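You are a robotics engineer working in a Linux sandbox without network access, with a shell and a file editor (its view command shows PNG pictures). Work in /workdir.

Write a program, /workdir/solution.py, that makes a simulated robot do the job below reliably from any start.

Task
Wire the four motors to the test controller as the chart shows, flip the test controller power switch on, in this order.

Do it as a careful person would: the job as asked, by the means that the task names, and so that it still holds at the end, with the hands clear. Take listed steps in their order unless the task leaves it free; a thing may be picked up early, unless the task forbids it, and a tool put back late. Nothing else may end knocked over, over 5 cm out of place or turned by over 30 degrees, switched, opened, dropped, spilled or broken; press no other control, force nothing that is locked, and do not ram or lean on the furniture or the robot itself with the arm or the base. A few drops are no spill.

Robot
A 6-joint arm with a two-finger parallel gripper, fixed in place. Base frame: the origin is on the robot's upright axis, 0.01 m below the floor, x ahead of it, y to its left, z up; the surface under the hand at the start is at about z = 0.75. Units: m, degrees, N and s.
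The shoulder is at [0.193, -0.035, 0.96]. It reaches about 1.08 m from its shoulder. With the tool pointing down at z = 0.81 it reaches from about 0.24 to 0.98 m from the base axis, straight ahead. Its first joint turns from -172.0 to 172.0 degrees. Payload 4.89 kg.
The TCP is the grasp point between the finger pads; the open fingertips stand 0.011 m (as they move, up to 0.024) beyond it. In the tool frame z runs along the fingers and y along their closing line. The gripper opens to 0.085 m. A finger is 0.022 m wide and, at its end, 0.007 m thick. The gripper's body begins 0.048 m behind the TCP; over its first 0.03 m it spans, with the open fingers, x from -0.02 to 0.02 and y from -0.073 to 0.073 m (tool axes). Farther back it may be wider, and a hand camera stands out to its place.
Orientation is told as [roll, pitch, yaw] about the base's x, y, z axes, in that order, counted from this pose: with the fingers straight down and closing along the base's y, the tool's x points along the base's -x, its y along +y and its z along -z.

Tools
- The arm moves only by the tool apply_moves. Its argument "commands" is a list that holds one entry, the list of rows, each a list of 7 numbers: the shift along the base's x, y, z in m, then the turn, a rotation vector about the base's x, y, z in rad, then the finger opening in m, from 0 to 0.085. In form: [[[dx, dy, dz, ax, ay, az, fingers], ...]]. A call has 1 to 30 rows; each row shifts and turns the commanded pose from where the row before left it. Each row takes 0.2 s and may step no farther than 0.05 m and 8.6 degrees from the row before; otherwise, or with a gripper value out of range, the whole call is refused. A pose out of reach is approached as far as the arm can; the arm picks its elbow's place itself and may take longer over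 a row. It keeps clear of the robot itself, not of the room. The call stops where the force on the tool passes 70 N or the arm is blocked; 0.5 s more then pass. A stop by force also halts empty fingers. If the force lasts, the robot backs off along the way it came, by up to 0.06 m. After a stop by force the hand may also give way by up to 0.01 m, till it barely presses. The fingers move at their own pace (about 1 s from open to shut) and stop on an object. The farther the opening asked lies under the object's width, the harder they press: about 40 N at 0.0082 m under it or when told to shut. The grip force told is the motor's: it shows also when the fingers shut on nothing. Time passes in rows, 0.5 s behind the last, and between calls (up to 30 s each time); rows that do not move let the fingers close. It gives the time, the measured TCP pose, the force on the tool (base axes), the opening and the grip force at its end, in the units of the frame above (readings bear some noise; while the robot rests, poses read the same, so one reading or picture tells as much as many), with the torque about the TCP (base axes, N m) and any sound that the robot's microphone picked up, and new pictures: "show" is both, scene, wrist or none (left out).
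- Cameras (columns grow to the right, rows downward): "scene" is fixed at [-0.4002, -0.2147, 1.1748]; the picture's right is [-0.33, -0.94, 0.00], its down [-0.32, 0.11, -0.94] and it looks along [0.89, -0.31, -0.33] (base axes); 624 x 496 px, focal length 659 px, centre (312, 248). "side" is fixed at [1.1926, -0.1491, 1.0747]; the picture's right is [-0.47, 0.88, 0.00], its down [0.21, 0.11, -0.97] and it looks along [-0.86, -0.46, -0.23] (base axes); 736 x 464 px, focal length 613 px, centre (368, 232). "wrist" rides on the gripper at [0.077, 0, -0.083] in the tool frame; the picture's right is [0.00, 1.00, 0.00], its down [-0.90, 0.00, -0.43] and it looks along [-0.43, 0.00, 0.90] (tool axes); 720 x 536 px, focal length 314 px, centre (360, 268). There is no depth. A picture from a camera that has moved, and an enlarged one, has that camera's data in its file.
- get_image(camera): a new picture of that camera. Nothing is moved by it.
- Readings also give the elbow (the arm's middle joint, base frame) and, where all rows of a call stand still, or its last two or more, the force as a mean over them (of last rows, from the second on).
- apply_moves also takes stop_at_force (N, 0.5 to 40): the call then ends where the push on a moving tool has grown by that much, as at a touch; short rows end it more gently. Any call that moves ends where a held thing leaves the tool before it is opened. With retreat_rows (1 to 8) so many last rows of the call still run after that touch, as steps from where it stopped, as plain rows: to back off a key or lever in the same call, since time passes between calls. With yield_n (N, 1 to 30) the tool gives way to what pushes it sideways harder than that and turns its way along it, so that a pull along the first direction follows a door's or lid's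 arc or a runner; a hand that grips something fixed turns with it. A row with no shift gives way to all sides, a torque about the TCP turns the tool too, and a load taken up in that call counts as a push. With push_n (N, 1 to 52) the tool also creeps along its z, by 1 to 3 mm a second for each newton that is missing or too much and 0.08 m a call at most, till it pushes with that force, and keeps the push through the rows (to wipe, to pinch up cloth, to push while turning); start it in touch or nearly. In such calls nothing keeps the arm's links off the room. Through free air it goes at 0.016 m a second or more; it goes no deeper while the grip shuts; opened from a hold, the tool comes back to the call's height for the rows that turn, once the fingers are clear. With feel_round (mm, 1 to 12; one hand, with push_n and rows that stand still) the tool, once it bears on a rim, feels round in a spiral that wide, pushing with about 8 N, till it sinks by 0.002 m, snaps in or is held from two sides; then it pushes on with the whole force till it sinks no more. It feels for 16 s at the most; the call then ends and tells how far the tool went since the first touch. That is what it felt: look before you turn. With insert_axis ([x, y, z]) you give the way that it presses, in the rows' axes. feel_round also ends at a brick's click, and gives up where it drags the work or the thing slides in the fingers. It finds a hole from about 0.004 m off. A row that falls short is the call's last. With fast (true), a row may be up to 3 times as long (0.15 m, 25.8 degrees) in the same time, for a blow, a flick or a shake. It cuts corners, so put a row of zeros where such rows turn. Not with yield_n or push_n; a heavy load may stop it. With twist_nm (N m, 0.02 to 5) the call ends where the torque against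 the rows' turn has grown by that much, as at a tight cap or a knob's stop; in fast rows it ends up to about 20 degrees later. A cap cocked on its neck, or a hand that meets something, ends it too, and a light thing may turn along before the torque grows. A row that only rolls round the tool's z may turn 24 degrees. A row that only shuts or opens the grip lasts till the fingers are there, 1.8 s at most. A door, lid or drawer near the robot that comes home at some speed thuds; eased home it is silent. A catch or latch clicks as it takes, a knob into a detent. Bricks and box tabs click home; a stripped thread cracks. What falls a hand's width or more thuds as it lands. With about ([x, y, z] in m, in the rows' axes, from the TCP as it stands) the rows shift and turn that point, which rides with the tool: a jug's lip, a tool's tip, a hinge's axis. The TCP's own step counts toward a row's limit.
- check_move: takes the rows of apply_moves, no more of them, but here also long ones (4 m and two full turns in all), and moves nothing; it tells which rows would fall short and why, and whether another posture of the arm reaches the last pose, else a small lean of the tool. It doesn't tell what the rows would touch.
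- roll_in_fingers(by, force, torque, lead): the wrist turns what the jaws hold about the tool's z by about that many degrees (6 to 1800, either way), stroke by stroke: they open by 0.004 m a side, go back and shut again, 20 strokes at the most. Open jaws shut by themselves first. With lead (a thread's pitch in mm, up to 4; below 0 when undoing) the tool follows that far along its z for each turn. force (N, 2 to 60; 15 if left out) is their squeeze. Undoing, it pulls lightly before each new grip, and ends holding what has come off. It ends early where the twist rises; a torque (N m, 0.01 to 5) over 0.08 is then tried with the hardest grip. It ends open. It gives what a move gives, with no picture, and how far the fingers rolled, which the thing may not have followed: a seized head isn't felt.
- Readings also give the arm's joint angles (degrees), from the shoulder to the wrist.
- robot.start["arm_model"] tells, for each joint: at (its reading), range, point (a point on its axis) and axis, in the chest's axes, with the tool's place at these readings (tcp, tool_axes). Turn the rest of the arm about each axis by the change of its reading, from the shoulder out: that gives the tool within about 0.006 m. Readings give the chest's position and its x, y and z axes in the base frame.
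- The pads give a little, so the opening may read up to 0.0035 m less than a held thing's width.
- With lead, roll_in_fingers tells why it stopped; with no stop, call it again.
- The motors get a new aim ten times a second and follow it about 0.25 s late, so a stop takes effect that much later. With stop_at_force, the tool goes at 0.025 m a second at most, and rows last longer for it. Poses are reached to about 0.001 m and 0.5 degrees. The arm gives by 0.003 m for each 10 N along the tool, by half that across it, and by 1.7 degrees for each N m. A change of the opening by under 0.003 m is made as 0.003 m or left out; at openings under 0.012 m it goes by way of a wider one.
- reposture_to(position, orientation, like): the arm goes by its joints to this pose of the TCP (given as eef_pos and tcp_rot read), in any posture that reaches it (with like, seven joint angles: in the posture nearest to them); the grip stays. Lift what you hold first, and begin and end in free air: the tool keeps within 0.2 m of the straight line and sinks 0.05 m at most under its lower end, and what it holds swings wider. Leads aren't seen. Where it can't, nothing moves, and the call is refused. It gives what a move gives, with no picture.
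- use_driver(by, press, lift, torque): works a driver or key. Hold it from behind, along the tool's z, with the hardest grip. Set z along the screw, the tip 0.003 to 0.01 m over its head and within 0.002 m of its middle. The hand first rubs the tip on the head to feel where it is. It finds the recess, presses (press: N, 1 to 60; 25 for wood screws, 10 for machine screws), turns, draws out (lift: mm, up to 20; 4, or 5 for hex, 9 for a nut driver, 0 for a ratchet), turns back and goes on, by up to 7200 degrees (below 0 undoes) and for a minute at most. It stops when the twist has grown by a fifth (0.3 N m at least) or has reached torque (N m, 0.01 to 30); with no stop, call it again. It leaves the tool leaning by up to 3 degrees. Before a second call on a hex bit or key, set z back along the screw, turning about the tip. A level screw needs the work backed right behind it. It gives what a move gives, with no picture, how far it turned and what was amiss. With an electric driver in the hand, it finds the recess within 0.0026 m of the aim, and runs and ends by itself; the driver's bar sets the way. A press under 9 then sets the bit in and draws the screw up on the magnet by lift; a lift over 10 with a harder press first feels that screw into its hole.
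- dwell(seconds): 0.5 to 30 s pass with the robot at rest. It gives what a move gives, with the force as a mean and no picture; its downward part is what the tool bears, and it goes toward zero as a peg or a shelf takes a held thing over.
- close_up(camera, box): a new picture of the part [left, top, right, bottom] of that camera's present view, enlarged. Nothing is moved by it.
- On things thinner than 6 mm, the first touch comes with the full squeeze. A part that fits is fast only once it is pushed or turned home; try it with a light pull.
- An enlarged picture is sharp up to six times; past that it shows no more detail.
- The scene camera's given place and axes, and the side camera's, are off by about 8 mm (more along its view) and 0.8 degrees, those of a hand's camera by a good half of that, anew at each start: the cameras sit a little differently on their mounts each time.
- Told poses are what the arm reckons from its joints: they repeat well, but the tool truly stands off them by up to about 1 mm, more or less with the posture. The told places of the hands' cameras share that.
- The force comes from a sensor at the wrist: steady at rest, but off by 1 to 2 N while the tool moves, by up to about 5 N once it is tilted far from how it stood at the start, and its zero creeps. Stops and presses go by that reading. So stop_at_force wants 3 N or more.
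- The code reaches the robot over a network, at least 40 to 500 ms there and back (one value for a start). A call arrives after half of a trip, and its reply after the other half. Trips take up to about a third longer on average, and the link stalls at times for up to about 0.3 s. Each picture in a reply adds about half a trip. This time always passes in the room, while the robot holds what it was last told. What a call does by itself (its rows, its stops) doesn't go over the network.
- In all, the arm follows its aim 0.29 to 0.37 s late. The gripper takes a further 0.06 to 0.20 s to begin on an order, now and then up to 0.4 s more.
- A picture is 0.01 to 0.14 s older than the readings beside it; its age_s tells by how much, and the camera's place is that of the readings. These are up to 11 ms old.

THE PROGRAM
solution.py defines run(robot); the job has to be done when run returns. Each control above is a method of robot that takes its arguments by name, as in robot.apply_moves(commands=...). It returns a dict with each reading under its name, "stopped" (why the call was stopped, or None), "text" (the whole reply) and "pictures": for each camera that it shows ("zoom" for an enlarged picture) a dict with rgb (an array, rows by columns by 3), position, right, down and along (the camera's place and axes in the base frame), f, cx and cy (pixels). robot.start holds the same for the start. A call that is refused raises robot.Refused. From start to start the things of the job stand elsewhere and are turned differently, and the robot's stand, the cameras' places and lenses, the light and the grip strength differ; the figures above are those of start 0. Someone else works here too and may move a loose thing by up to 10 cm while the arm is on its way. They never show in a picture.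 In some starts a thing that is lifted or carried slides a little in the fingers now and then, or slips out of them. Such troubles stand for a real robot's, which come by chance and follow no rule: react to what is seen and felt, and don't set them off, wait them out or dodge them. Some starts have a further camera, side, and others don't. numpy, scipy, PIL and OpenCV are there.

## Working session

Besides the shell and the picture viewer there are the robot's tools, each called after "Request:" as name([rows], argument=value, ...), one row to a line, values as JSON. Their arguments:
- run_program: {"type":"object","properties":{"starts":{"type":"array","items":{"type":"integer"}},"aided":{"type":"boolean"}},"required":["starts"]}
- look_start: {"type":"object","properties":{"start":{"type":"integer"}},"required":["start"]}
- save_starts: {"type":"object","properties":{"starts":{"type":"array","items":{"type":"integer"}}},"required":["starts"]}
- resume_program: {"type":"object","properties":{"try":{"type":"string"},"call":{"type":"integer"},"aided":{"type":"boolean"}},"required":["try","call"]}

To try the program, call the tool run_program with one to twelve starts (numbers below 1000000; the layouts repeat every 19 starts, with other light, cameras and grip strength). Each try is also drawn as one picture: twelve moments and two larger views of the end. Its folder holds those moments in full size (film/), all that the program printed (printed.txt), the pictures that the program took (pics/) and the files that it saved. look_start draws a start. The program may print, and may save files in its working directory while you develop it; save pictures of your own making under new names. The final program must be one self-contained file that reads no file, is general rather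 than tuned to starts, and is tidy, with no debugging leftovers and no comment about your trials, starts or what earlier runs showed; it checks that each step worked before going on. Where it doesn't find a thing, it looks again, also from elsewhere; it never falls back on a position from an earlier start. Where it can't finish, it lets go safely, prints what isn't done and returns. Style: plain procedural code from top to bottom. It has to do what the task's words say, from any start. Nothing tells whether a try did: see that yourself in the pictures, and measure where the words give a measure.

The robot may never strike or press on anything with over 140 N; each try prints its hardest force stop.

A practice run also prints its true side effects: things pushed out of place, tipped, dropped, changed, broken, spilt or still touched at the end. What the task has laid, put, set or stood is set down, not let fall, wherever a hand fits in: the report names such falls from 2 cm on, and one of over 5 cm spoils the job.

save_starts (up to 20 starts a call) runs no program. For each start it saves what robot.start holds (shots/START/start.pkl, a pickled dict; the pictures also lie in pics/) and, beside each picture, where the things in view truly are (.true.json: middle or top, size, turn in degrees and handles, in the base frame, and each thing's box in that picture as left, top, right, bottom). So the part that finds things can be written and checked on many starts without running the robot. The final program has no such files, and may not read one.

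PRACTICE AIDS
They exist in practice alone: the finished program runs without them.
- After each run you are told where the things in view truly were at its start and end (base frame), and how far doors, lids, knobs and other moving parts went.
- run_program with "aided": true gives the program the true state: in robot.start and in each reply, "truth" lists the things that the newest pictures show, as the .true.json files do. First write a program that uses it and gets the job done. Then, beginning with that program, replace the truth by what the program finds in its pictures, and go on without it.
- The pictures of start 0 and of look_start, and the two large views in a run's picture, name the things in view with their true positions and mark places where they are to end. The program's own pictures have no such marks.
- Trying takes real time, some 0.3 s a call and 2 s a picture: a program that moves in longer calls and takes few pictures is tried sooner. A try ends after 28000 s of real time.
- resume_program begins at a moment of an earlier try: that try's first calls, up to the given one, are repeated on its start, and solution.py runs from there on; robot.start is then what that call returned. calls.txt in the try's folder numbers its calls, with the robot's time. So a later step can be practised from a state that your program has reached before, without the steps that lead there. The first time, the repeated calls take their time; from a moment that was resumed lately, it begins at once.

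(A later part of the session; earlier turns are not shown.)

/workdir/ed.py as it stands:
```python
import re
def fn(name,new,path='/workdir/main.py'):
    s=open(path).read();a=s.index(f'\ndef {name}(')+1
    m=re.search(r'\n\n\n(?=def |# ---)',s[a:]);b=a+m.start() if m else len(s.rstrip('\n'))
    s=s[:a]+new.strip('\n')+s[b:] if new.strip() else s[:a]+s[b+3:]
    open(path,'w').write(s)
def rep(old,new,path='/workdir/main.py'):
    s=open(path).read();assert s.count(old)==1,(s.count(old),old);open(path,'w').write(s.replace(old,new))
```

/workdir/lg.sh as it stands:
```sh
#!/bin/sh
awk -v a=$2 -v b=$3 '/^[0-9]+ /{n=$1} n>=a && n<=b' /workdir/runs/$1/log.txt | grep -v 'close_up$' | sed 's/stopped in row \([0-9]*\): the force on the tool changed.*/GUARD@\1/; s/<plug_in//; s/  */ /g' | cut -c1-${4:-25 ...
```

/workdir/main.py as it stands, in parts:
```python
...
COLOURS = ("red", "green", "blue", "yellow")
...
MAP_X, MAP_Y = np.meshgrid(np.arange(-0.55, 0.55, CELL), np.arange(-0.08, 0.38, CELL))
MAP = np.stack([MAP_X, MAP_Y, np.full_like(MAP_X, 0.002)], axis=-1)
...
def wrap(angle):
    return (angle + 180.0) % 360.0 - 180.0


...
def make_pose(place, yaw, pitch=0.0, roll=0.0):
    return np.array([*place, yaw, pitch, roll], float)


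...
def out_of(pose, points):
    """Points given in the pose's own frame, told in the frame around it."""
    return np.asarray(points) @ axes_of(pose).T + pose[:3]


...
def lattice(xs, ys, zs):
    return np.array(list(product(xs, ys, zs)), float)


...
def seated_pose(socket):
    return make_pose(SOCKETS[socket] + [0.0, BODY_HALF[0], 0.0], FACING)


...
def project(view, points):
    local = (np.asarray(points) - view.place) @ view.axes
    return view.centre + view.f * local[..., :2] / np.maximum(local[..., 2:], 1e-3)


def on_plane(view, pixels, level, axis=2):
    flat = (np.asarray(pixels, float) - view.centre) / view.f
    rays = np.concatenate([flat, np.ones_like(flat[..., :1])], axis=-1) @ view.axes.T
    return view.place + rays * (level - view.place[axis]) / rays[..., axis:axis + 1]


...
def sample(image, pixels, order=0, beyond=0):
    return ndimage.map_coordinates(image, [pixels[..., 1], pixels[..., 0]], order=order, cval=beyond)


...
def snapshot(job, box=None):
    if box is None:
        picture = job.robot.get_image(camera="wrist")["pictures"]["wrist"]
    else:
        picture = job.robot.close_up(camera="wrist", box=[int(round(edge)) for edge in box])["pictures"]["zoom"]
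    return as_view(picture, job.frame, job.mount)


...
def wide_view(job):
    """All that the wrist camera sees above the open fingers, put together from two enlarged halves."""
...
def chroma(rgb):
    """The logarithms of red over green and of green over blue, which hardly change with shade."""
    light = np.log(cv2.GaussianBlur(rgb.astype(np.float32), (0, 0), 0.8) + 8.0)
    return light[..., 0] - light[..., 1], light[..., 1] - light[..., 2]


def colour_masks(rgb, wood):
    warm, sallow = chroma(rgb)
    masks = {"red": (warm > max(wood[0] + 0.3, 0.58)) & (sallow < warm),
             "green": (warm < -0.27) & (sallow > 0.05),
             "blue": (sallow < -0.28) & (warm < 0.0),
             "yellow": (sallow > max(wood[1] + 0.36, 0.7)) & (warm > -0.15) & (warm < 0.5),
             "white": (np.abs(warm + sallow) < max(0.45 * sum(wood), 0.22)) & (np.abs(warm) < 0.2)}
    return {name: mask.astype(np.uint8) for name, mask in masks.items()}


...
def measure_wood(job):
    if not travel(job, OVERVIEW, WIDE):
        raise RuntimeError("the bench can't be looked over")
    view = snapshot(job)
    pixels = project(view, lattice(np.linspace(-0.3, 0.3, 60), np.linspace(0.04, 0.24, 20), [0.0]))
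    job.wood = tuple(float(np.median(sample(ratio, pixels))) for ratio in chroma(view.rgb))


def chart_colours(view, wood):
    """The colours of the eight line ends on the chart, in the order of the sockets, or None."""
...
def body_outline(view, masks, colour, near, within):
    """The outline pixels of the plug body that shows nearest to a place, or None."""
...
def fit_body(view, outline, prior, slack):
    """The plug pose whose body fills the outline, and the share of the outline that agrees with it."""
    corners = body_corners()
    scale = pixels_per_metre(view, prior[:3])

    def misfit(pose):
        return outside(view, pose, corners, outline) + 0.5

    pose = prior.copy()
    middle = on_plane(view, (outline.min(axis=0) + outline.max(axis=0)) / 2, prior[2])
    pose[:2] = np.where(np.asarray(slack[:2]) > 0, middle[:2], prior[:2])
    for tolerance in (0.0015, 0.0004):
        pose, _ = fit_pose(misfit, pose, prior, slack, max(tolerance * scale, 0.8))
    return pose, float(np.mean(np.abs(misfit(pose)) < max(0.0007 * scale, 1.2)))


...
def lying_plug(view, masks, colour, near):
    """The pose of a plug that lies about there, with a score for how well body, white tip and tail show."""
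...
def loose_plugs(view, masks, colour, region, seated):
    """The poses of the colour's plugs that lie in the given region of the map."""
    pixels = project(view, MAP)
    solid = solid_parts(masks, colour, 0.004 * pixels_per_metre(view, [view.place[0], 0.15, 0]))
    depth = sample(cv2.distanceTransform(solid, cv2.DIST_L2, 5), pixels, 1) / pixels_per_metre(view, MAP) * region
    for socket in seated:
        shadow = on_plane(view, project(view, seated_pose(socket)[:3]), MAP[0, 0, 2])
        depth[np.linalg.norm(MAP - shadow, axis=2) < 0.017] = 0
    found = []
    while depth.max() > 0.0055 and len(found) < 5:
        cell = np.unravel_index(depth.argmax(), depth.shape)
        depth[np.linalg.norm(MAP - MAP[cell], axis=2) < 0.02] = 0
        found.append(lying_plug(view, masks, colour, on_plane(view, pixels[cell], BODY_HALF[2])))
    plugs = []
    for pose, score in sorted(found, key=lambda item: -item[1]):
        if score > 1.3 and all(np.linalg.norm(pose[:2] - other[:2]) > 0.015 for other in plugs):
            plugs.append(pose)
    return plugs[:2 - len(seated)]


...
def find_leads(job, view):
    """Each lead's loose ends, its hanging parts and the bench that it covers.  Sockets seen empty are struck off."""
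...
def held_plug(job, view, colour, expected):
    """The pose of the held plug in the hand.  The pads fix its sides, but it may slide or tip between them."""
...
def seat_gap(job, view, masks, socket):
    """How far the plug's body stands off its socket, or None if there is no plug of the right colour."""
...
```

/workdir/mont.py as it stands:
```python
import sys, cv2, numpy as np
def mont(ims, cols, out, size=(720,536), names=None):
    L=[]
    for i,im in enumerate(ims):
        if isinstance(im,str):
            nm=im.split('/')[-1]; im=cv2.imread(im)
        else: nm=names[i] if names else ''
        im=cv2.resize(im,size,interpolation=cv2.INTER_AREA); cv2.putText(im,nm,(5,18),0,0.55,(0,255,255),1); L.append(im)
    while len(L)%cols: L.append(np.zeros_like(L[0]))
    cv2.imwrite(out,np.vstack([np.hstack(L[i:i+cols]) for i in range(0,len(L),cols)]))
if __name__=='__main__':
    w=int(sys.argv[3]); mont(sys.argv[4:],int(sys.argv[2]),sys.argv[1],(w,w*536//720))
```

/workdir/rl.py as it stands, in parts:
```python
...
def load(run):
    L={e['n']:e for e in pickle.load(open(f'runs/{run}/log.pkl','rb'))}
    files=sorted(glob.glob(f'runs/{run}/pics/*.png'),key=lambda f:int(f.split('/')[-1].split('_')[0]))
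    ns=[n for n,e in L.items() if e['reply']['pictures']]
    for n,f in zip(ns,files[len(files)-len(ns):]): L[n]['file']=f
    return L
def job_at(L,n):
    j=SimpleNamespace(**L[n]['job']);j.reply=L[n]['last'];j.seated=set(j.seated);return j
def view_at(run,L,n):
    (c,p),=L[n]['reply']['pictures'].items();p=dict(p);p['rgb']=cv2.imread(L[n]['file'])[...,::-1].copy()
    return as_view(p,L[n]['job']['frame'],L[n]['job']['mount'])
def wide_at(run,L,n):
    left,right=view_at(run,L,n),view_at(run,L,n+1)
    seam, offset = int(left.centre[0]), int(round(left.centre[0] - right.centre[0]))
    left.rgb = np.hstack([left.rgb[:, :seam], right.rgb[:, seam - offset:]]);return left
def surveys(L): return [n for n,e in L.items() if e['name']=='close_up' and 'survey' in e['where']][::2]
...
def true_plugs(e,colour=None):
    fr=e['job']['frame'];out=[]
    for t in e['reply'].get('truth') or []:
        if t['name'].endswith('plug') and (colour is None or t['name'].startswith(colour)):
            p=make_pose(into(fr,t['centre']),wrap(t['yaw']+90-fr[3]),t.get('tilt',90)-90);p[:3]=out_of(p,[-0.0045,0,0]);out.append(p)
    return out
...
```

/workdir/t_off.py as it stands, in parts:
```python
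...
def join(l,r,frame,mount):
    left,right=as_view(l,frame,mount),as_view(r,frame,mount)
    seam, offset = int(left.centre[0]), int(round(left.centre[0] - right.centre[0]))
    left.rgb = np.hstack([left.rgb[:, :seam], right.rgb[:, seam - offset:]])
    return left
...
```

View /workdir/tmp/m.png

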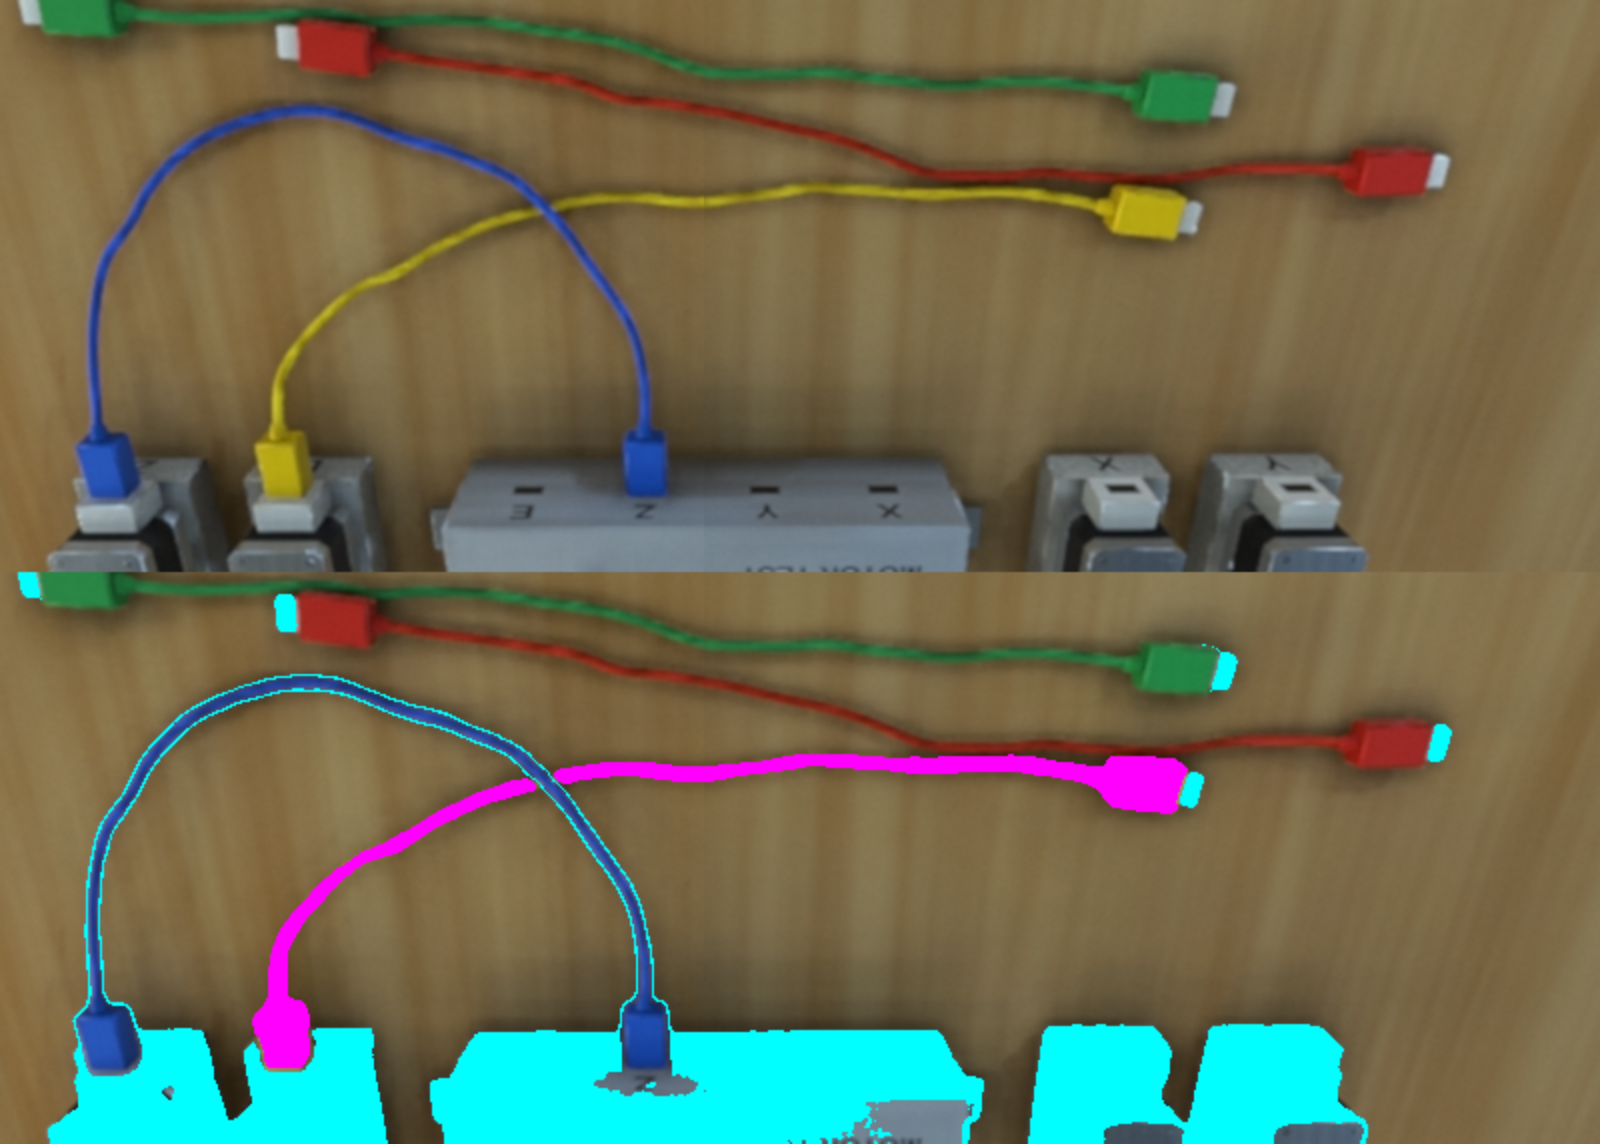

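```bash
cd /workdir && cat > t2.py <<'E'
from rl import *
for d in sorted(glob.glob('runs/01[346]*')):
    run=d[5:];L=load(run);S=surveys(L)
    if not S: continue
    n0=[n for n,e in L.items() if 'measure_wood' in e['where'] and e['reply']['pictures']][0]
    out=[]
    for v in (view_at(run,L,n0),wide_at(run,L,S[0]),wide_at(run,L,S[-1])):
        px=project(v, lattice(np.linspace(-0.3, 0.3, 60), np.linspace(0.04, 0.24, 20), [0.0]))
        out+=[float(np.median(sample(r, px))) for r in chroma(v.rgb)]
    v=wide_at(run,L,S[0]);j=job_at(L,S[0]);ld=find_leads(j,v);w,s=chroma(v.rgb)
    for c in COLOURS:
        px=project(v,out_of(ld[c].plugs[0],lattice((-.008,0,.008),(-.004,0,.004),(0.007,))))
        out+=[np.median(sample(w,px)),np.median(sample(s,px))]
    print(run,np.round(j.wood,2),np.round(out,2))
E
python3 t2.py
```

```text
013_start10 [0.11 0.3 ] [ 0.11  0.3   0.13  0.26  0.13  0.27  1.16 -0.01 -0.87  0.54 -0.71 -0.72  0.18  1.29]
013_start12 [0.18 0.29] [ 0.18  0.29  0.22  0.24  0.22  0.23  1.13  0.16 -0.87  0.65 -0.57 -0.56  0.14  1.29]
013_start13 [0.27 0.45] [ 0.27  0.45  0.21  0.55  0.22  0.56  1.23  0.05 -1.    0.72 -0.72 -0.63  0.16  1.82]
013_start14 [0.13 0.27] [ 0.13  0.27  0.2   0.31  0.2   0.31  1.1   0.2  -0.97  0.44 -0.49 -0.73  0.09  1.33]
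013_start16 [0.06 0.38] [ 0.06  0.38  0.08  0.33  0.08  0.33  1.13  0.29 -0.89  0.5  -0.54 -0.72  0.09  1.3 ]
013_start18 [0.16 0.41] [ 0.16  0.41  0.14  0.46  0.14  0.46  1.38 -0.31 -0.93  0.77 -0.93 -0.62  0.23  1.22]
013_start4 [0.14 0.23] [ 0.14  0.23  0.16  0.23  0.16  0.23  1.25  0.31 -1.07  0.6  -0.7  -0.76  0.12  1.63]
013_start5 [0.22 0.24] [ 0.22  0.24  0.15  0.39  0.15  0.39  1.24  0.15 -1.07  0.63 -0.86 -0.81  0.09  1.63]
013_start6 [0.12 0.49] [ 0.12  0.49  0.16  0.38  0.16  0.38  1.28 -0.11 -0.99  0.51 -0.7  -0.76  0.17  1.43]
013_start7 [0.31 0.2 ] [ 0.31  0.2   0.29  0.27  0.28  0.27  1.22  0.15 -0.81  0.58 -0.51 -0.61  0.16  1.27]
013_start8 [0.21 0.41] [ 0.21  0.41  0.12  0.46  0.12  0.46  1.33 -0.09 -0.97  0.75 -0.99 -0.61  0.14  1.71]
013_start9 [0.18 0.44] [ 0.18  0.44  0.16  0.55  0.15  0.55  1.33 -0.1  -0.94  0.69 -0.82 -0.66  0.18  1.47]
014_start1009 [0.19 0.47] [ 0.19  0.47  0.2   0.42  0.2   0.42  1.26 -0.2  -0.81  0.6  -0.71 -0.64  0.2   1.21]
014_start104 [0.27 0.4 ] [ 0.27  0.4   0.15  0.45  0.15  0.45  1.27  0.05 -0.94  0.72 -0.74 -0.62  0.12  1.59]
014_start11 [0.15 0.18] [ 0.15  0.18  0.11  0.23  0.11  0.23  1.13  0.39 -1.11  0.58 -0.58 -0.67  0.02  1.31]
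014_start15 [0.1  0.27] [ 0.1   0.27  0.07  0.35  0.07  0.35  1.28  0.12 -1.    0.64 -0.88 -0.74  0.1   1.84]
014_start17 [0.16 0.48] [ 0.16  0.48  0.22  0.38  0.22  0.38  1.39  0.1  -0.98  0.71 -0.79 -0.68  0.21  1.78]
014_start19 [0.09 0.18] [ 0.09  0.18  0.09  0.23  0.09  0.23  1.    0.09 -0.94  0.5  -0.7  -0.66  0.06  1.31]
014_start20 [0.18 0.62] [ 0.18  0.62  0.18  0.59  0.18  0.59  1.45  0.19 -1.09  0.78 -0.87 -0.73  0.2   2.2 ]
014_start21 [0.17 0.27] [ 0.17  0.27  0.06  0.27  0.06  0.27  1.03  0.19 -0.86  0.51 -0.63 -0.66  0.05  1.16]
014_start22 [0.27 0.24] [ 0.27  0.24  0.29  0.25  0.29  0.25  1.2   0.34 -0.95  0.69 -0.66 -0.69  0.19  1.81]
014_start24 [0.01 0.42] [ 0.01  0.42  0.04  0.41  0.04  0.4   1.11  0.6  -0.98  0.5  -0.6  -0.8   0.04  1.57]
014_start37 [0.09 0.29] [ 0.09  0.29  0.12  0.24  0.11  0.24  1.04  0.15 -0.82  0.44 -0.63 -0.72  0.09  1.33]
016_start11 [0.15 0.18] [ 0.15  0.18  0.11  0.23  0.11  0.23  1.15  0.39 -1.13  0.58 -0.59 -0.67  0.02  1.31]
016_start21 [0.17 0.27] [ 0.17  0.27  0.06  0.27  0.06  0.27  1.03  0.19 -0.86  0.5  -0.63 -0.66  0.05  1.15]
016_start22 [0.27 0.24] [ 0.27  0.24  0.29  0.25  0.29  0.25  1.2   0.36 -0.95  0.68 -0.58 -0.66  0.19  1.77]
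016_start24 [0.01 0.41] [ 0.01  0.41  0.04  0.41  0.04  0.4   1.09  0.62 -0.96  0.49 -0.58 -0.78  0.04  1.6 ]
016_start35 [0.15 0.45] [ 0.15  0.45  0.17  0.48  0.18  0.48  1.46  0.2  -1.08  0.68 -0.79 -0.78  0.21  1.75]
016_start43 [0.11 0.41] [ 0.11  0.41  0.2   0.44  0.2   0.43  1.42 -0.33 -0.93  0.7  -0.68 -0.63  0.25  1.26]
016_start49 [0.27 0.3 ] [ 0.27  0.3   0.19  0.32  0.19  0.32  1.23 -0.15 -1.01  0.77 -0.7  -0.48  0.13  1.25]
016_start5 [0.22 0.24] [ 0.22  0.24  0.16  0.39  0.16  0.39  1.24  0.15 -1.2   0.6  -0.91 -0.81  0.08  1.6 ]
016_start51 [0.03 0.26] [ 0.03  0.26  0.13  0.29  0.13  0.29  1.14 -0.07 -1.02  0.66 -0.65 -0.66  0.15  1.3 ]
016_start56 [0.22 0.3 ] [ 0.22  0.3   0.29  0.3   0.29  0.3   1.44 -0.27 -0.91  0.75 -0.82 -0.66  0.3   1.37]
016_start6 [0.12 0.49] [ 0.12  0.49  0.16  0.38  0.16  0.38  1.28 -0.12 -0.95  0.54 -0.7  -0.75  0.16  1.42]
016_start8 [0.21 0.41] [ 0.21  0.41  0.12  0.46  0.12  0.46  1.32 -0.08 -0.98  0.75 -0.97 -0.6   0.14  1.69]
```

```bash
cd /workdir && python3 - <<'E'
from ed import *
rep('''        raise RuntimeError("the bench can't be looked over")
    view = snapshot(job)''','''        raise RuntimeError("the bench can't be looked over")
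    view = wide_view(job)''')
rep("max(wood[1] + 0.36, 0.7)","max(wood[1] + 0.4, 0.7)")
rep('''    for socket in seated:
        shadow = on_plane(view, project(view, seated_pose(socket)[:3]), MAP[0, 0, 2])
        depth[np.linalg.norm(MAP - shadow, axis=2) < 0.017] = 0
''','''    taken = [on_plane(view, project(view, seated_pose(socket)[:3]), MAP[0, 0, 2]) for socket in seated]
    for place in taken:
        depth[np.linalg.norm(MAP - place, axis=2) < 0.017] = 0
''')
rep("> 0.015 for other in plugs):","> 0.015 for other in plugs + taken):")
rep('''    j=SimpleNamespace(**L[n]['job']);j.reply=L[n]['last'];j.seated=set(j.seated);return j''',
'''    j=SimpleNamespace(**L[n]['job']);j.reply=L[n]['last'];j.seated=set(j.seated)
    if 'wood' not in L[1]:
        v=wide_at('',L,surveys(L)[0]);px=project(v, lattice(np.linspace(-0.3, 0.3, 60), np.linspace(0.04, 0.24, 20), [0.0]))
        L[1]['wood']=tuple(float(np.median(sample(r, px))) for r in chroma(v.rgb))
    j.wood=L[1]['wood'];return j''','/workdir/rl.py')
E
python3 rl.py 016_start5 319 450; cp tmp/m.png tmp/m1.png;  python3 rl.py 016_start35 95 245; cp tmp/m.png tmp/m2.png; ./lg.sh 016_start5 319 336 | cut -c1-220
```

```text
 == find_leads red [5, 6] ; green [] [-275, 141, 193]u20yu21yu22yu23yu32r [130, 160, 46]u8ru17yu18yu19yu20y; blue [0, 3] ; yellow [1, 2] 
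## plug_in green [129.8 159.9 7.0 | 46.0 0.0 0.0] -> 7
322 t479.9 travel<pick_plug 20 [128.3 158.4 115.1 | 46.1 0.1 -17.0] F [0.1 0.6 0.6] o 28.6 
323 t481.6 travel<pick_plug 5 [128.6 158.5 49.8 | 46.0 0.1 -17.0] F [0.6 0.9 0.4] o 28.6 
325 t482.8 pick_plug 2 [129.1 159.3 29.4 | 46.0 0.1 -17.0] F [ 0.3 0.8 -0.3] o 28.6 
326 t484.7 pick_plug 6 [128.9 159.5 7.5 | 46.0 0.1 -17.0] F [0.1 0.8 0.5] o 28.6 
327 t486.4 set_fingers<pick_plug 2 [128.9 159.5 7.7 | 46.1 0.1 -17.0] F [0.8 0.7 0.8] o 19.0 
329 t489.7 carry 4 [129.6 190.0 35.7 | 46.1 -0.9 -16.8] F [ 0.5 0.5 -0.4] o 19.0 
330 t492.7 let_go 11 [129.8 190.1 7.9 | 46.1 -0.9 -16.8] F [0.9 0.7 0.4] o 19.0 GUARD@11
331 t494.0 set_fingers<let_go 2 [129.8 190.2 7.9 | 46.1 -0.9 -16.8] F [ 0.7 1.3 -0.1] o 27.9 
332 t499.0 rise<travel<survey 5 [129.1 189.8 115.1 | 46.1 -0.9 -16.9] F [ 0.4 0.6 -0.6] o 27.9 
334 t503.9 travel<survey 21 [-0.4 159.7 334.9 | -89.9 -0.1 0.0] F [ 1. 0.6 -0.3] o 85.3 
 == find_leads red [5, 6] ; green [] [-276, 141, 194]u33r [151, 192, 27]u7ru8r; blue [0, 3] ; yellow [1, 2] 
## draw_lead green plug [150.7 191.6 7.0 | 27.0 0.0 0.0] grasp [38.9 149.1 1.0 | -177.0 0.0 0.0] goal [38.9 79.1 5.0 | -177.0 0.0 0.0]
```

View /workdir/tmp/m1.png

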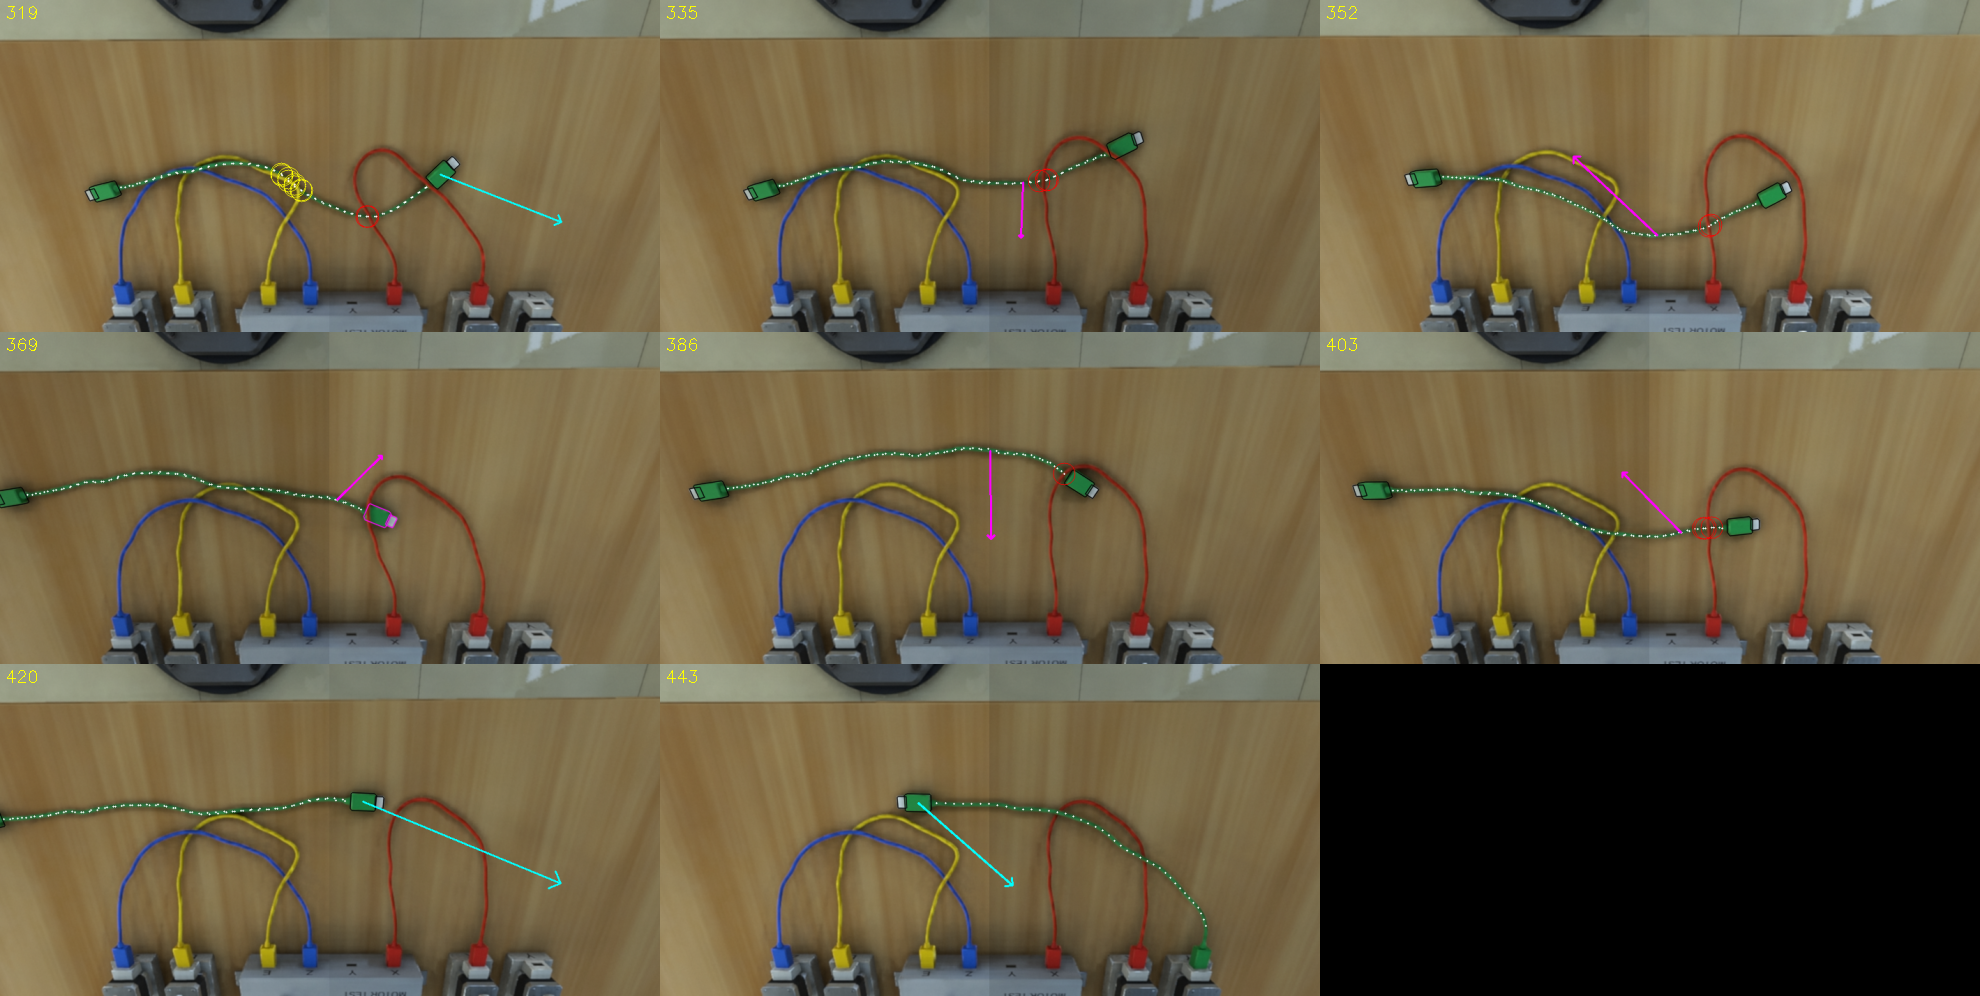

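View /workdir/tmp/m2.png

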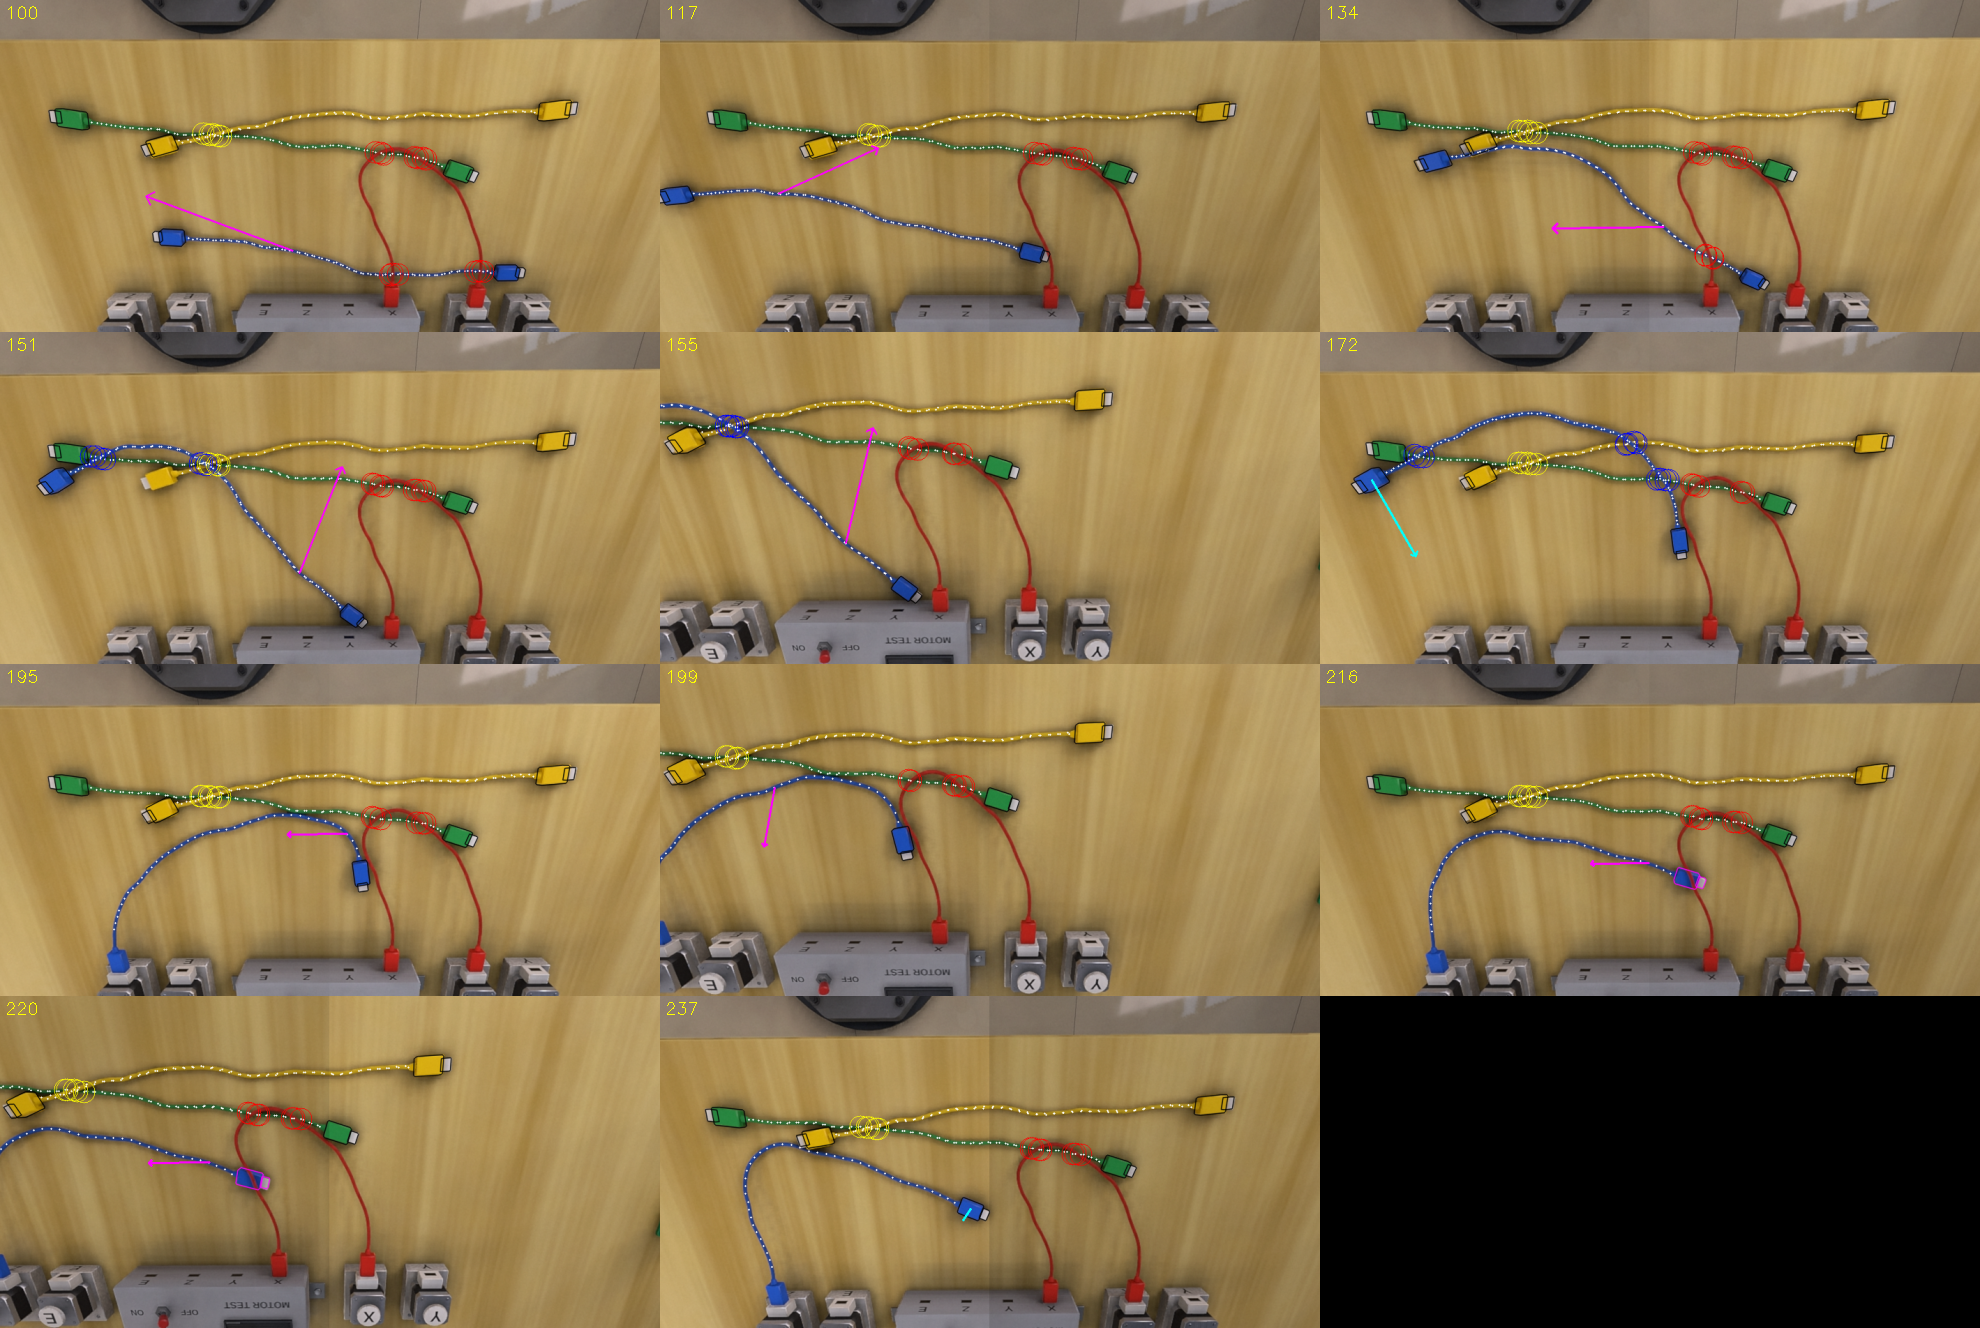

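```bash
cd /workdir && cat > t3.py <<'E'
from rl import *
from multiprocessing import Pool
cm=main.colour_masks;TH=[None]
def cm2(rgb,wood):
    m=cm(rgb,wood)
    if TH[0]:
        w,s=chroma(rgb);m['yellow']=((s>TH[0])&(w>-.15)&(w<.5)).astype(np.uint8)
    return m
main.colour_masks=cm2
fb=main.fit_body;AG=[]
def fb2(*a):
    r=fb(*a);AG.append(r[1]);return r
main.fit_body=fb2
def work(run):
    L=load(run);S=surveys(L)
    if not S: return ''
    v=wide_at(run,L,S[0]);j=job_at(L,S[0]);w,s=chroma(v.rgb);px=project(v,MAP[(np.abs(MAP_X)<.4)&(MAP_Y>0)&(MAP_Y<.28)])
    ss=sample(s,px);Y=np.percentile(ss,99.5)
    ld=find_leads(j,v);out=f'{run} w{j.wood[1]:.2f} Y{Y:.2f} '
    ch=[n for n,e in L.items() if e['name']=='close_up' and 'read_chart' in e['where']][::2]
    tp=[p for p in true_plugs(L[S[0]],'yellow')+true_plugs(L[S[0]+1],'yellow')]
    res=[]
    for k in (None,.35,.45,.55):
        TH[0]=k and j.wood[1]+k*(Y-j.wood[1])
        m=cm2(v.rgb,j.wood);sc=min(lying_plug(v,m,'yellow',np.array([*p[:2],.007]))[1] for p in tp)
        ok=sum(chart_colours(wide_at(run,L,n),j.wood)==j.wiring for n in ch)
        ag={'pick_plug':[], 'insert':[], 'check_seats':[]}
        for n,e in L.items():
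            if e['name']!='close_up': continue
            jj=job_at(L,n)
            if e['where'][1]=='pick_plug' and jj.turns[-1]=='yellow':
                vv=view_at(run,L,n);p=min(true_plugs(e,'yellow'),key=lambda p:np.linalg.norm(p[:2]-jj.aim[:2]))
                o=body_outline(vv,cm2(vv.rgb,j.wood),'yellow',p[:3],.01)
                ag['pick_plug'].append(0 if o is None else fb(vv,o,make_pose([*p[:2],.007],p[3]),[0.02, 0.02, 0.0008, 30, 2, 2])[1])
            if e['where'][1]=='insert' and jj.turns[-1]=='yellow':
                AG.clear()
                try: held_plug(jj,view_at(run,L,n),'yellow',np.array([.0023,0,.0022,0,6,0]))
                except RuntimeError: pass
                ag['insert'].append(AG[0] if AG else 0)
        cs=[n for n,e in L.items() if e['name']=='close_up' and e['where'][1]=='check_seats'][-8:]
        for k2 in (1,2):
            if len(cs)==8:
                vv=view_at(run,L,cs[k2]);AG.clear();seat_gap(job_at(L,cs[k2]),vv,cm2(vv.rgb,j.wood),k2);ag['check_seats'].append(AG[0] if AG else 0)
        r=[sc,ok]+[min(a,default=1) for a in ag.values()];res.append(r)
        out+=' | '+' '.join(f'{x:.2f}' if i!=1 else str(x) for i,x in enumerate(r))
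    TH[0]=None
    return out,res
if __name__=='__main__':
    runs=[d[5:] for d in sorted(glob.glob('runs/01[346]*'))];runs=list({r.split('_')[1]:r for r in runs}.values())
    R=[r for r in Pool(2).map(work,runs) if r]
    for o,_ in R: print(o)
    A=np.array([r for _,r in R]);print(A.mean(0).round(2));print(A.min(0).round(2))
E
time python3 t3.py
```

```text
013_start10 w0.26 Y1.27  | 2.42 2 0.85 0.85 0.84 | 2.11 2 0.87 0.87 0.87 | 2.44 2 0.85 0.85 0.84 | 2.46 2 0.83 0.74 0.78
013_start12 w0.24 Y1.19  | 2.51 2 0.88 0.78 0.88 | 1.93 2 0.88 0.76 0.87 | 2.42 2 0.88 0.77 0.87 | 2.56 2 0.88 0.83 0.88
013_start13 w0.55 Y1.57  | 2.01 2 0.84 0.86 0.83 | 1.99 2 0.84 0.87 0.88 | 2.07 2 0.82 0.87 0.77 | 2.05 2 0.83 0.83 0.78
013_start14 w0.31 Y1.16  | 2.51 2 0.88 0.88 0.87 | 2.13 2 0.88 0.88 0.87 | 2.52 2 0.88 0.88 0.87 | 2.41 2 0.87 0.87 0.88
013_start16 w0.33 Y1.29  | 1.82 2 0.88 0.88 0.87 | 1.63 2 0.88 0.88 0.87 | 1.67 2 0.88 0.87 0.87 | 1.90 2 0.86 0.87 0.88
013_start18 w0.46 Y1.30  | 2.40 2 0.81 0.74 0.77 | 2.22 2 0.87 0.87 0.87 | 2.42 2 0.81 0.74 0.77 | 2.28 2 0.74 0.73 0.76
013_start4 w0.23 Y1.47  | 2.03 2 0.88 0.79 0.87 | 1.88 2 0.88 0.76 0.87 | 2.32 2 0.88 0.88 0.87 | 2.55 2 0.88 0.87 0.88
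016_start5 w0.39 Y1.47  | 1.85 2 0.87 0.89 0.87 | 1.86 2 0.86 0.89 0.87 | 1.84 2 0.87 0.88 0.87 | 2.20 2 0.88 0.88 0.88
016_start6 w0.38 Y1.25  | 2.39 2 0.85 0.85 0.87 | 2.51 2 0.82 0.88 0.88 | 2.51 2 0.85 0.86 0.88 | 2.34 2 0.80 0.85 0.86
013_start7 w0.27 Y1.33  | 2.54 2 0.88 0.78 0.87 | 2.48 2 0.88 0.78 0.87 | 2.54 2 0.88 0.85 0.87 | 2.39 2 0.86 0.81 0.87
016_start8 w0.46 Y1.52  | 1.94 2 0.88 0.82 0.87 | 1.90 2 0.88 0.78 0.87 | 2.08 2 0.86 0.88 0.87 | 2.44 2 0.80 0.73 0.77
013_start9 w0.55 Y1.58  | 2.23 2 0.75 0.84 0.77 | 2.04 2 0.73 0.86 0.83 | 2.25 2 0.76 0.74 0.77 | 2.19 2 0.74 0.68 0.77
014_start1009 w0.42 Y1.18  | 2.22 2 0.75 0.67 0.77 | 2.05 2 0.75 0.79 0.87 | 2.17 2 0.76 0.76 0.82 | 2.16 2 0.74 0.58 0.76
014_start104 w0.45 Y1.65  | 2.30 2 0.88 0.78 0.87 | 2.48 2 0.88 0.81 0.87 | 2.38 2 0.74 0.81 0.87 | 2.24 2 0.78 0.75 0.78
016_start11 w0.23 Y1.33  | 2.16 2 0.88 0.90 0.87 | 2.13 2 0.88 0.90 0.87 | 2.24 2 0.88 0.88 0.87 | 2.57 2 0.88 0.87 0.87
014_start15 w0.35 Y1.49  | 2.03 2 0.88 0.90 0.87 | 2.03 2 0.88 0.90 0.87 | 2.36 2 0.88 0.89 0.87 | 2.56 2 0.88 0.88 0.88
014_start17 w0.38 Y1.57  | 2.07 2 0.88 0.88 0.87 | 2.07 2 0.88 0.89 0.87 | 2.14 2 0.89 0.87 0.88 | 2.44 2 0.76 0.79 0.86
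014_start19 w0.23 Y1.13  | 2.55 2 0.88 0.88 0.88 | 1.98 2 0.88 0.82 0.87 | 2.15 2 0.88 0.88 0.87 | 2.61 2 0.88 0.88 0.88
014_start20 w0.59 Y1.82  | 2.27 2 0.86 0.88 0.87 | 2.34 2 0.85 0.88 0.87 | 2.46 2 0.86 0.87 0.88 | 2.27 2 0.81 0.85 0.82
016_start21 w0.27 Y1.21  | 2.39 2 0.88 0.90 0.88 | 2.07 2 0.88 0.90 0.88 | 2.36 2 0.88 0.90 0.88 | 2.41 2 0.87 0.89 0.87
016_start22 w0.25 Y1.79  | 2.09 2 0.88 0.73 0.87 | 2.29 2 0.88 0.82 0.88 | 2.49 2 0.88 0.90 0.87 | 2.31 2 0.87 0.89 0.88
016_start24 w0.41 Y1.37  | 2.11 2 0.88 0.90 0.88 | 1.99 2 0.88 0.85 0.87 | 2.16 2 0.87 0.90 0.87 | 2.38 2 0.86 0.89 0.87
016_start35 w0.48 Y1.55  | 1.76 2 0.81 0.90 0.87 | 1.73 2 0.81 0.90 0.87 | 1.80 2 0.81 0.88 0.87 | 1.84 2 0.82 0.87 0.83
014_start37 w0.24 Y1.11  | 2.51 2 0.88 0.74 0.83 | 2.07 2 0.88 0.81 0.87 | 2.38 2 0.87 0.86 0.87 | 2.42 2 0.81 0.74 0.78
016_start43 w0.44 Y1.26  | 2.42 2 0.84 0.85 0.87 | 1.94 2 0.84 0.86 0.87 | 2.34 2 0.84 0.85 0.87 | 2.42 2 0.83 0.77 0.83
016_start49 w0.32 Y1.32  | 2.28 2 0.88 0.88 0.87 | 2.15 2 0.88 0.89 0.87 | 2.43 2 0.88 0.88 0.88 | 2.47 2 0.88 0.88 0.87
016_start51 w0.29 Y1.51  | 2.44 2 0.87 0.78 0.87 | 2.50 2 0.87 0.78 0.87 | 2.44 2 0.82 0.84 0.88 | 1.90 2 0.73 0.68 0.81
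016_start56 w0.30 Y1.41  | 2.50 2 0.88 0.88 0.88 | 2.44 2 0.88 0.87 0.87 | 2.49 2 0.88 0.89 0.88 | 2.27 2 0.86 0.89 0.87
[[2.24 2.   0.86 0.84 0.86]
 [2.11 2.   0.86 0.85 0.87]
 [2.28 2.   0.85 0.86 0.86]
 [2.32 2.   0.83 0.81 0.84]]
[[1.76 2.   0.75 0.67 0.77]
 [1.63 2.   0.73 0.76 0.83]
 [1.67 2.   0.74 0.74 0.77]
 [1.84 2.   0.73 0.58 0.76]]
real	1m3.528s
user	1m50.202s
sys	0m1.987s
```

```bash
cd /workdir && cat > t4.py <<'E'
from rl import *
from multiprocessing import Pool
lp=main.lying_plug;C=[]
def lp2(v,m,c,near):
    r=lp(v,m,c,near);C.append((c,*r));return r
main.lying_plug=lp2
def work(run):
    L=load(run);S=surveys(L);good=[];out=[]
    for n in S[:30]:
        v=wide_at(run,L,n);j=job_at(L,n);C.clear();before=set(j.seated);ld=find_leads(j,v)
        if before!=j.seated: out.append(f'{run} {n} struck {before-j.seated}')
        for c in COLOURS:
            T=[p for p in true_plugs(L[n],c)+true_plugs(L[n+1],c) if p[2]<.025];T=[p for i,p in enumerate(T) if all(np.linalg.norm(p[:2]-q[:2])>.004 for q in T[:i])]
            P=ld[c].plugs if c in ld else []
            for t in T:
                m=[p for p in P if np.linalg.norm(p[:2]-t[:2])<.008]
                sc=max([s for k,p,s in C if k==c and p is not None and np.linalg.norm(p[:2]-t[:2])<.012],default=0)
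                if not m: out.append(f'{run} {n} MISS {c} {(t[:3]*1000).round()} {sc:.2f}')
                else:
                    good.append([sc,np.linalg.norm(m[0][:2]-t[:2])*1000,abs(wrap(m[0][3]-t[3]))])
                    if good[-1][2]>14: out.append(f'{run} {n} YAW {c} {np.round(good[-1],2)}')
            for p in P:
                if not any(np.linalg.norm(p[:2]-t[:2])<.008 for t in T): out.append(f'{run} {n} FALSE {c} {(p[:2]*1000).round()} {[round(s,2) for k,q,s in C if q is p]}')
    return good,out
if __name__=='__main__':
    runs=[d[5:] for a in sys.argv[1:] for d in sorted(glob.glob(f'runs/{a}*'))]
    R=Pool(2).map(work,runs)
    for _,o in R:
        for l in o[:8]: print(l)
    G=np.array(sum([g for g,_ in R],[]));print(len(G));print(np.percentile(G,[0,1,5,50,95,99,100],axis=0).round(2).T)
E
time python3 t4.py 016 013; python3 - <<'E'
from ed import *
rep("max(0.0007 * scale, 1.2)","max(0.0007 * scale, 1.7)")
E
python3 t4.py 016 013
```

```text
016_start24 79 MISS yellow [-273.   44.    8.] 1.72
016_start24 79 FALSE yellow [-265.   47.] [1.72]
016_start35 151 MISS yellow [-189.  196.    7.] 1.28
016_start43 89 MISS yellow [-273.   45.    6.] 1.74
016_start43 89 FALSE yellow [-262.   45.] [1.74]
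016_start5 60 MISS yellow [-274.   45.    7.] 1.26
016_start8 129 MISS red [276. 164.   7.] 0.00
016_start8 133 MISS red [276. 164.   7.] 0.00
016_start8 137 MISS red [-153.  121.    7.] 0.00
016_start8 141 MISS red [-153.  121.    7.] 0.00
016_start8 141 MISS blue [-172.  100.    7.] 0.00
013_start14 36 MISS red [-160.  138.    8.] 1.26
013_start5 247 MISS red [-179.  192.    7.] 0.00
013_start8 93 MISS red [-205.  147.    7.] 0.00
013_start8 137 MISS red [-207.  152.    7.] 0.00
013_start8 181 MISS red [-202.  133.    7.] 1.16
1383
[[1.36 1.67 1.99 2.63 2.76 2.79 2.81]
 [0.06 0.16 0.31 1.02 2.17 2.79 7.77]
 [0.   0.02 0.06 0.71 3.08 5.76 8.19]]
016_start24 79 MISS yellow [-273.   44.    8.] 1.86
016_start24 79 FALSE yellow [-265.   47.] [1.86]
016_start43 89 MISS yellow [-273.   45.    6.] 1.91
016_start43 89 FALSE yellow [-262.   45.] [1.91]
016_start43 112 MISS yellow [-273.   45.    6.] 2.03
016_start43 112 FALSE yellow [-264.   46.] [2.03]
016_start8 129 MISS red [276. 164.   7.] 0.00
016_start8 133 MISS red [276. 164.   7.] 0.00
016_start8 137 MISS red [-153.  121.    7.] 0.00
016_start8 141 MISS red [-153.  121.    7.] 0.00
016_start8 141 MISS blue [-172.  100.    7.] 0.00
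013_start5 247 MISS red [-179.  192.    7.] 0.00
013_start8 93 MISS red [-205.  147.    7.] 0.00
013_start8 137 MISS red [-207.  152.    7.] 0.00
013_start8 181 YAW red [ 1.39  2.43 14.86]
1386
[[ 1.39  1.79  2.14  2.68  2.79  2.82  2.86]
 [ 0.06  0.16  0.31  1.02  2.17  2.79  7.77]
 [ 0.    0.02  0.06  0.71  3.11  6.49 14.86]]
real	1m37.081s
user	2m59.092s
sys	0m2.137s
```

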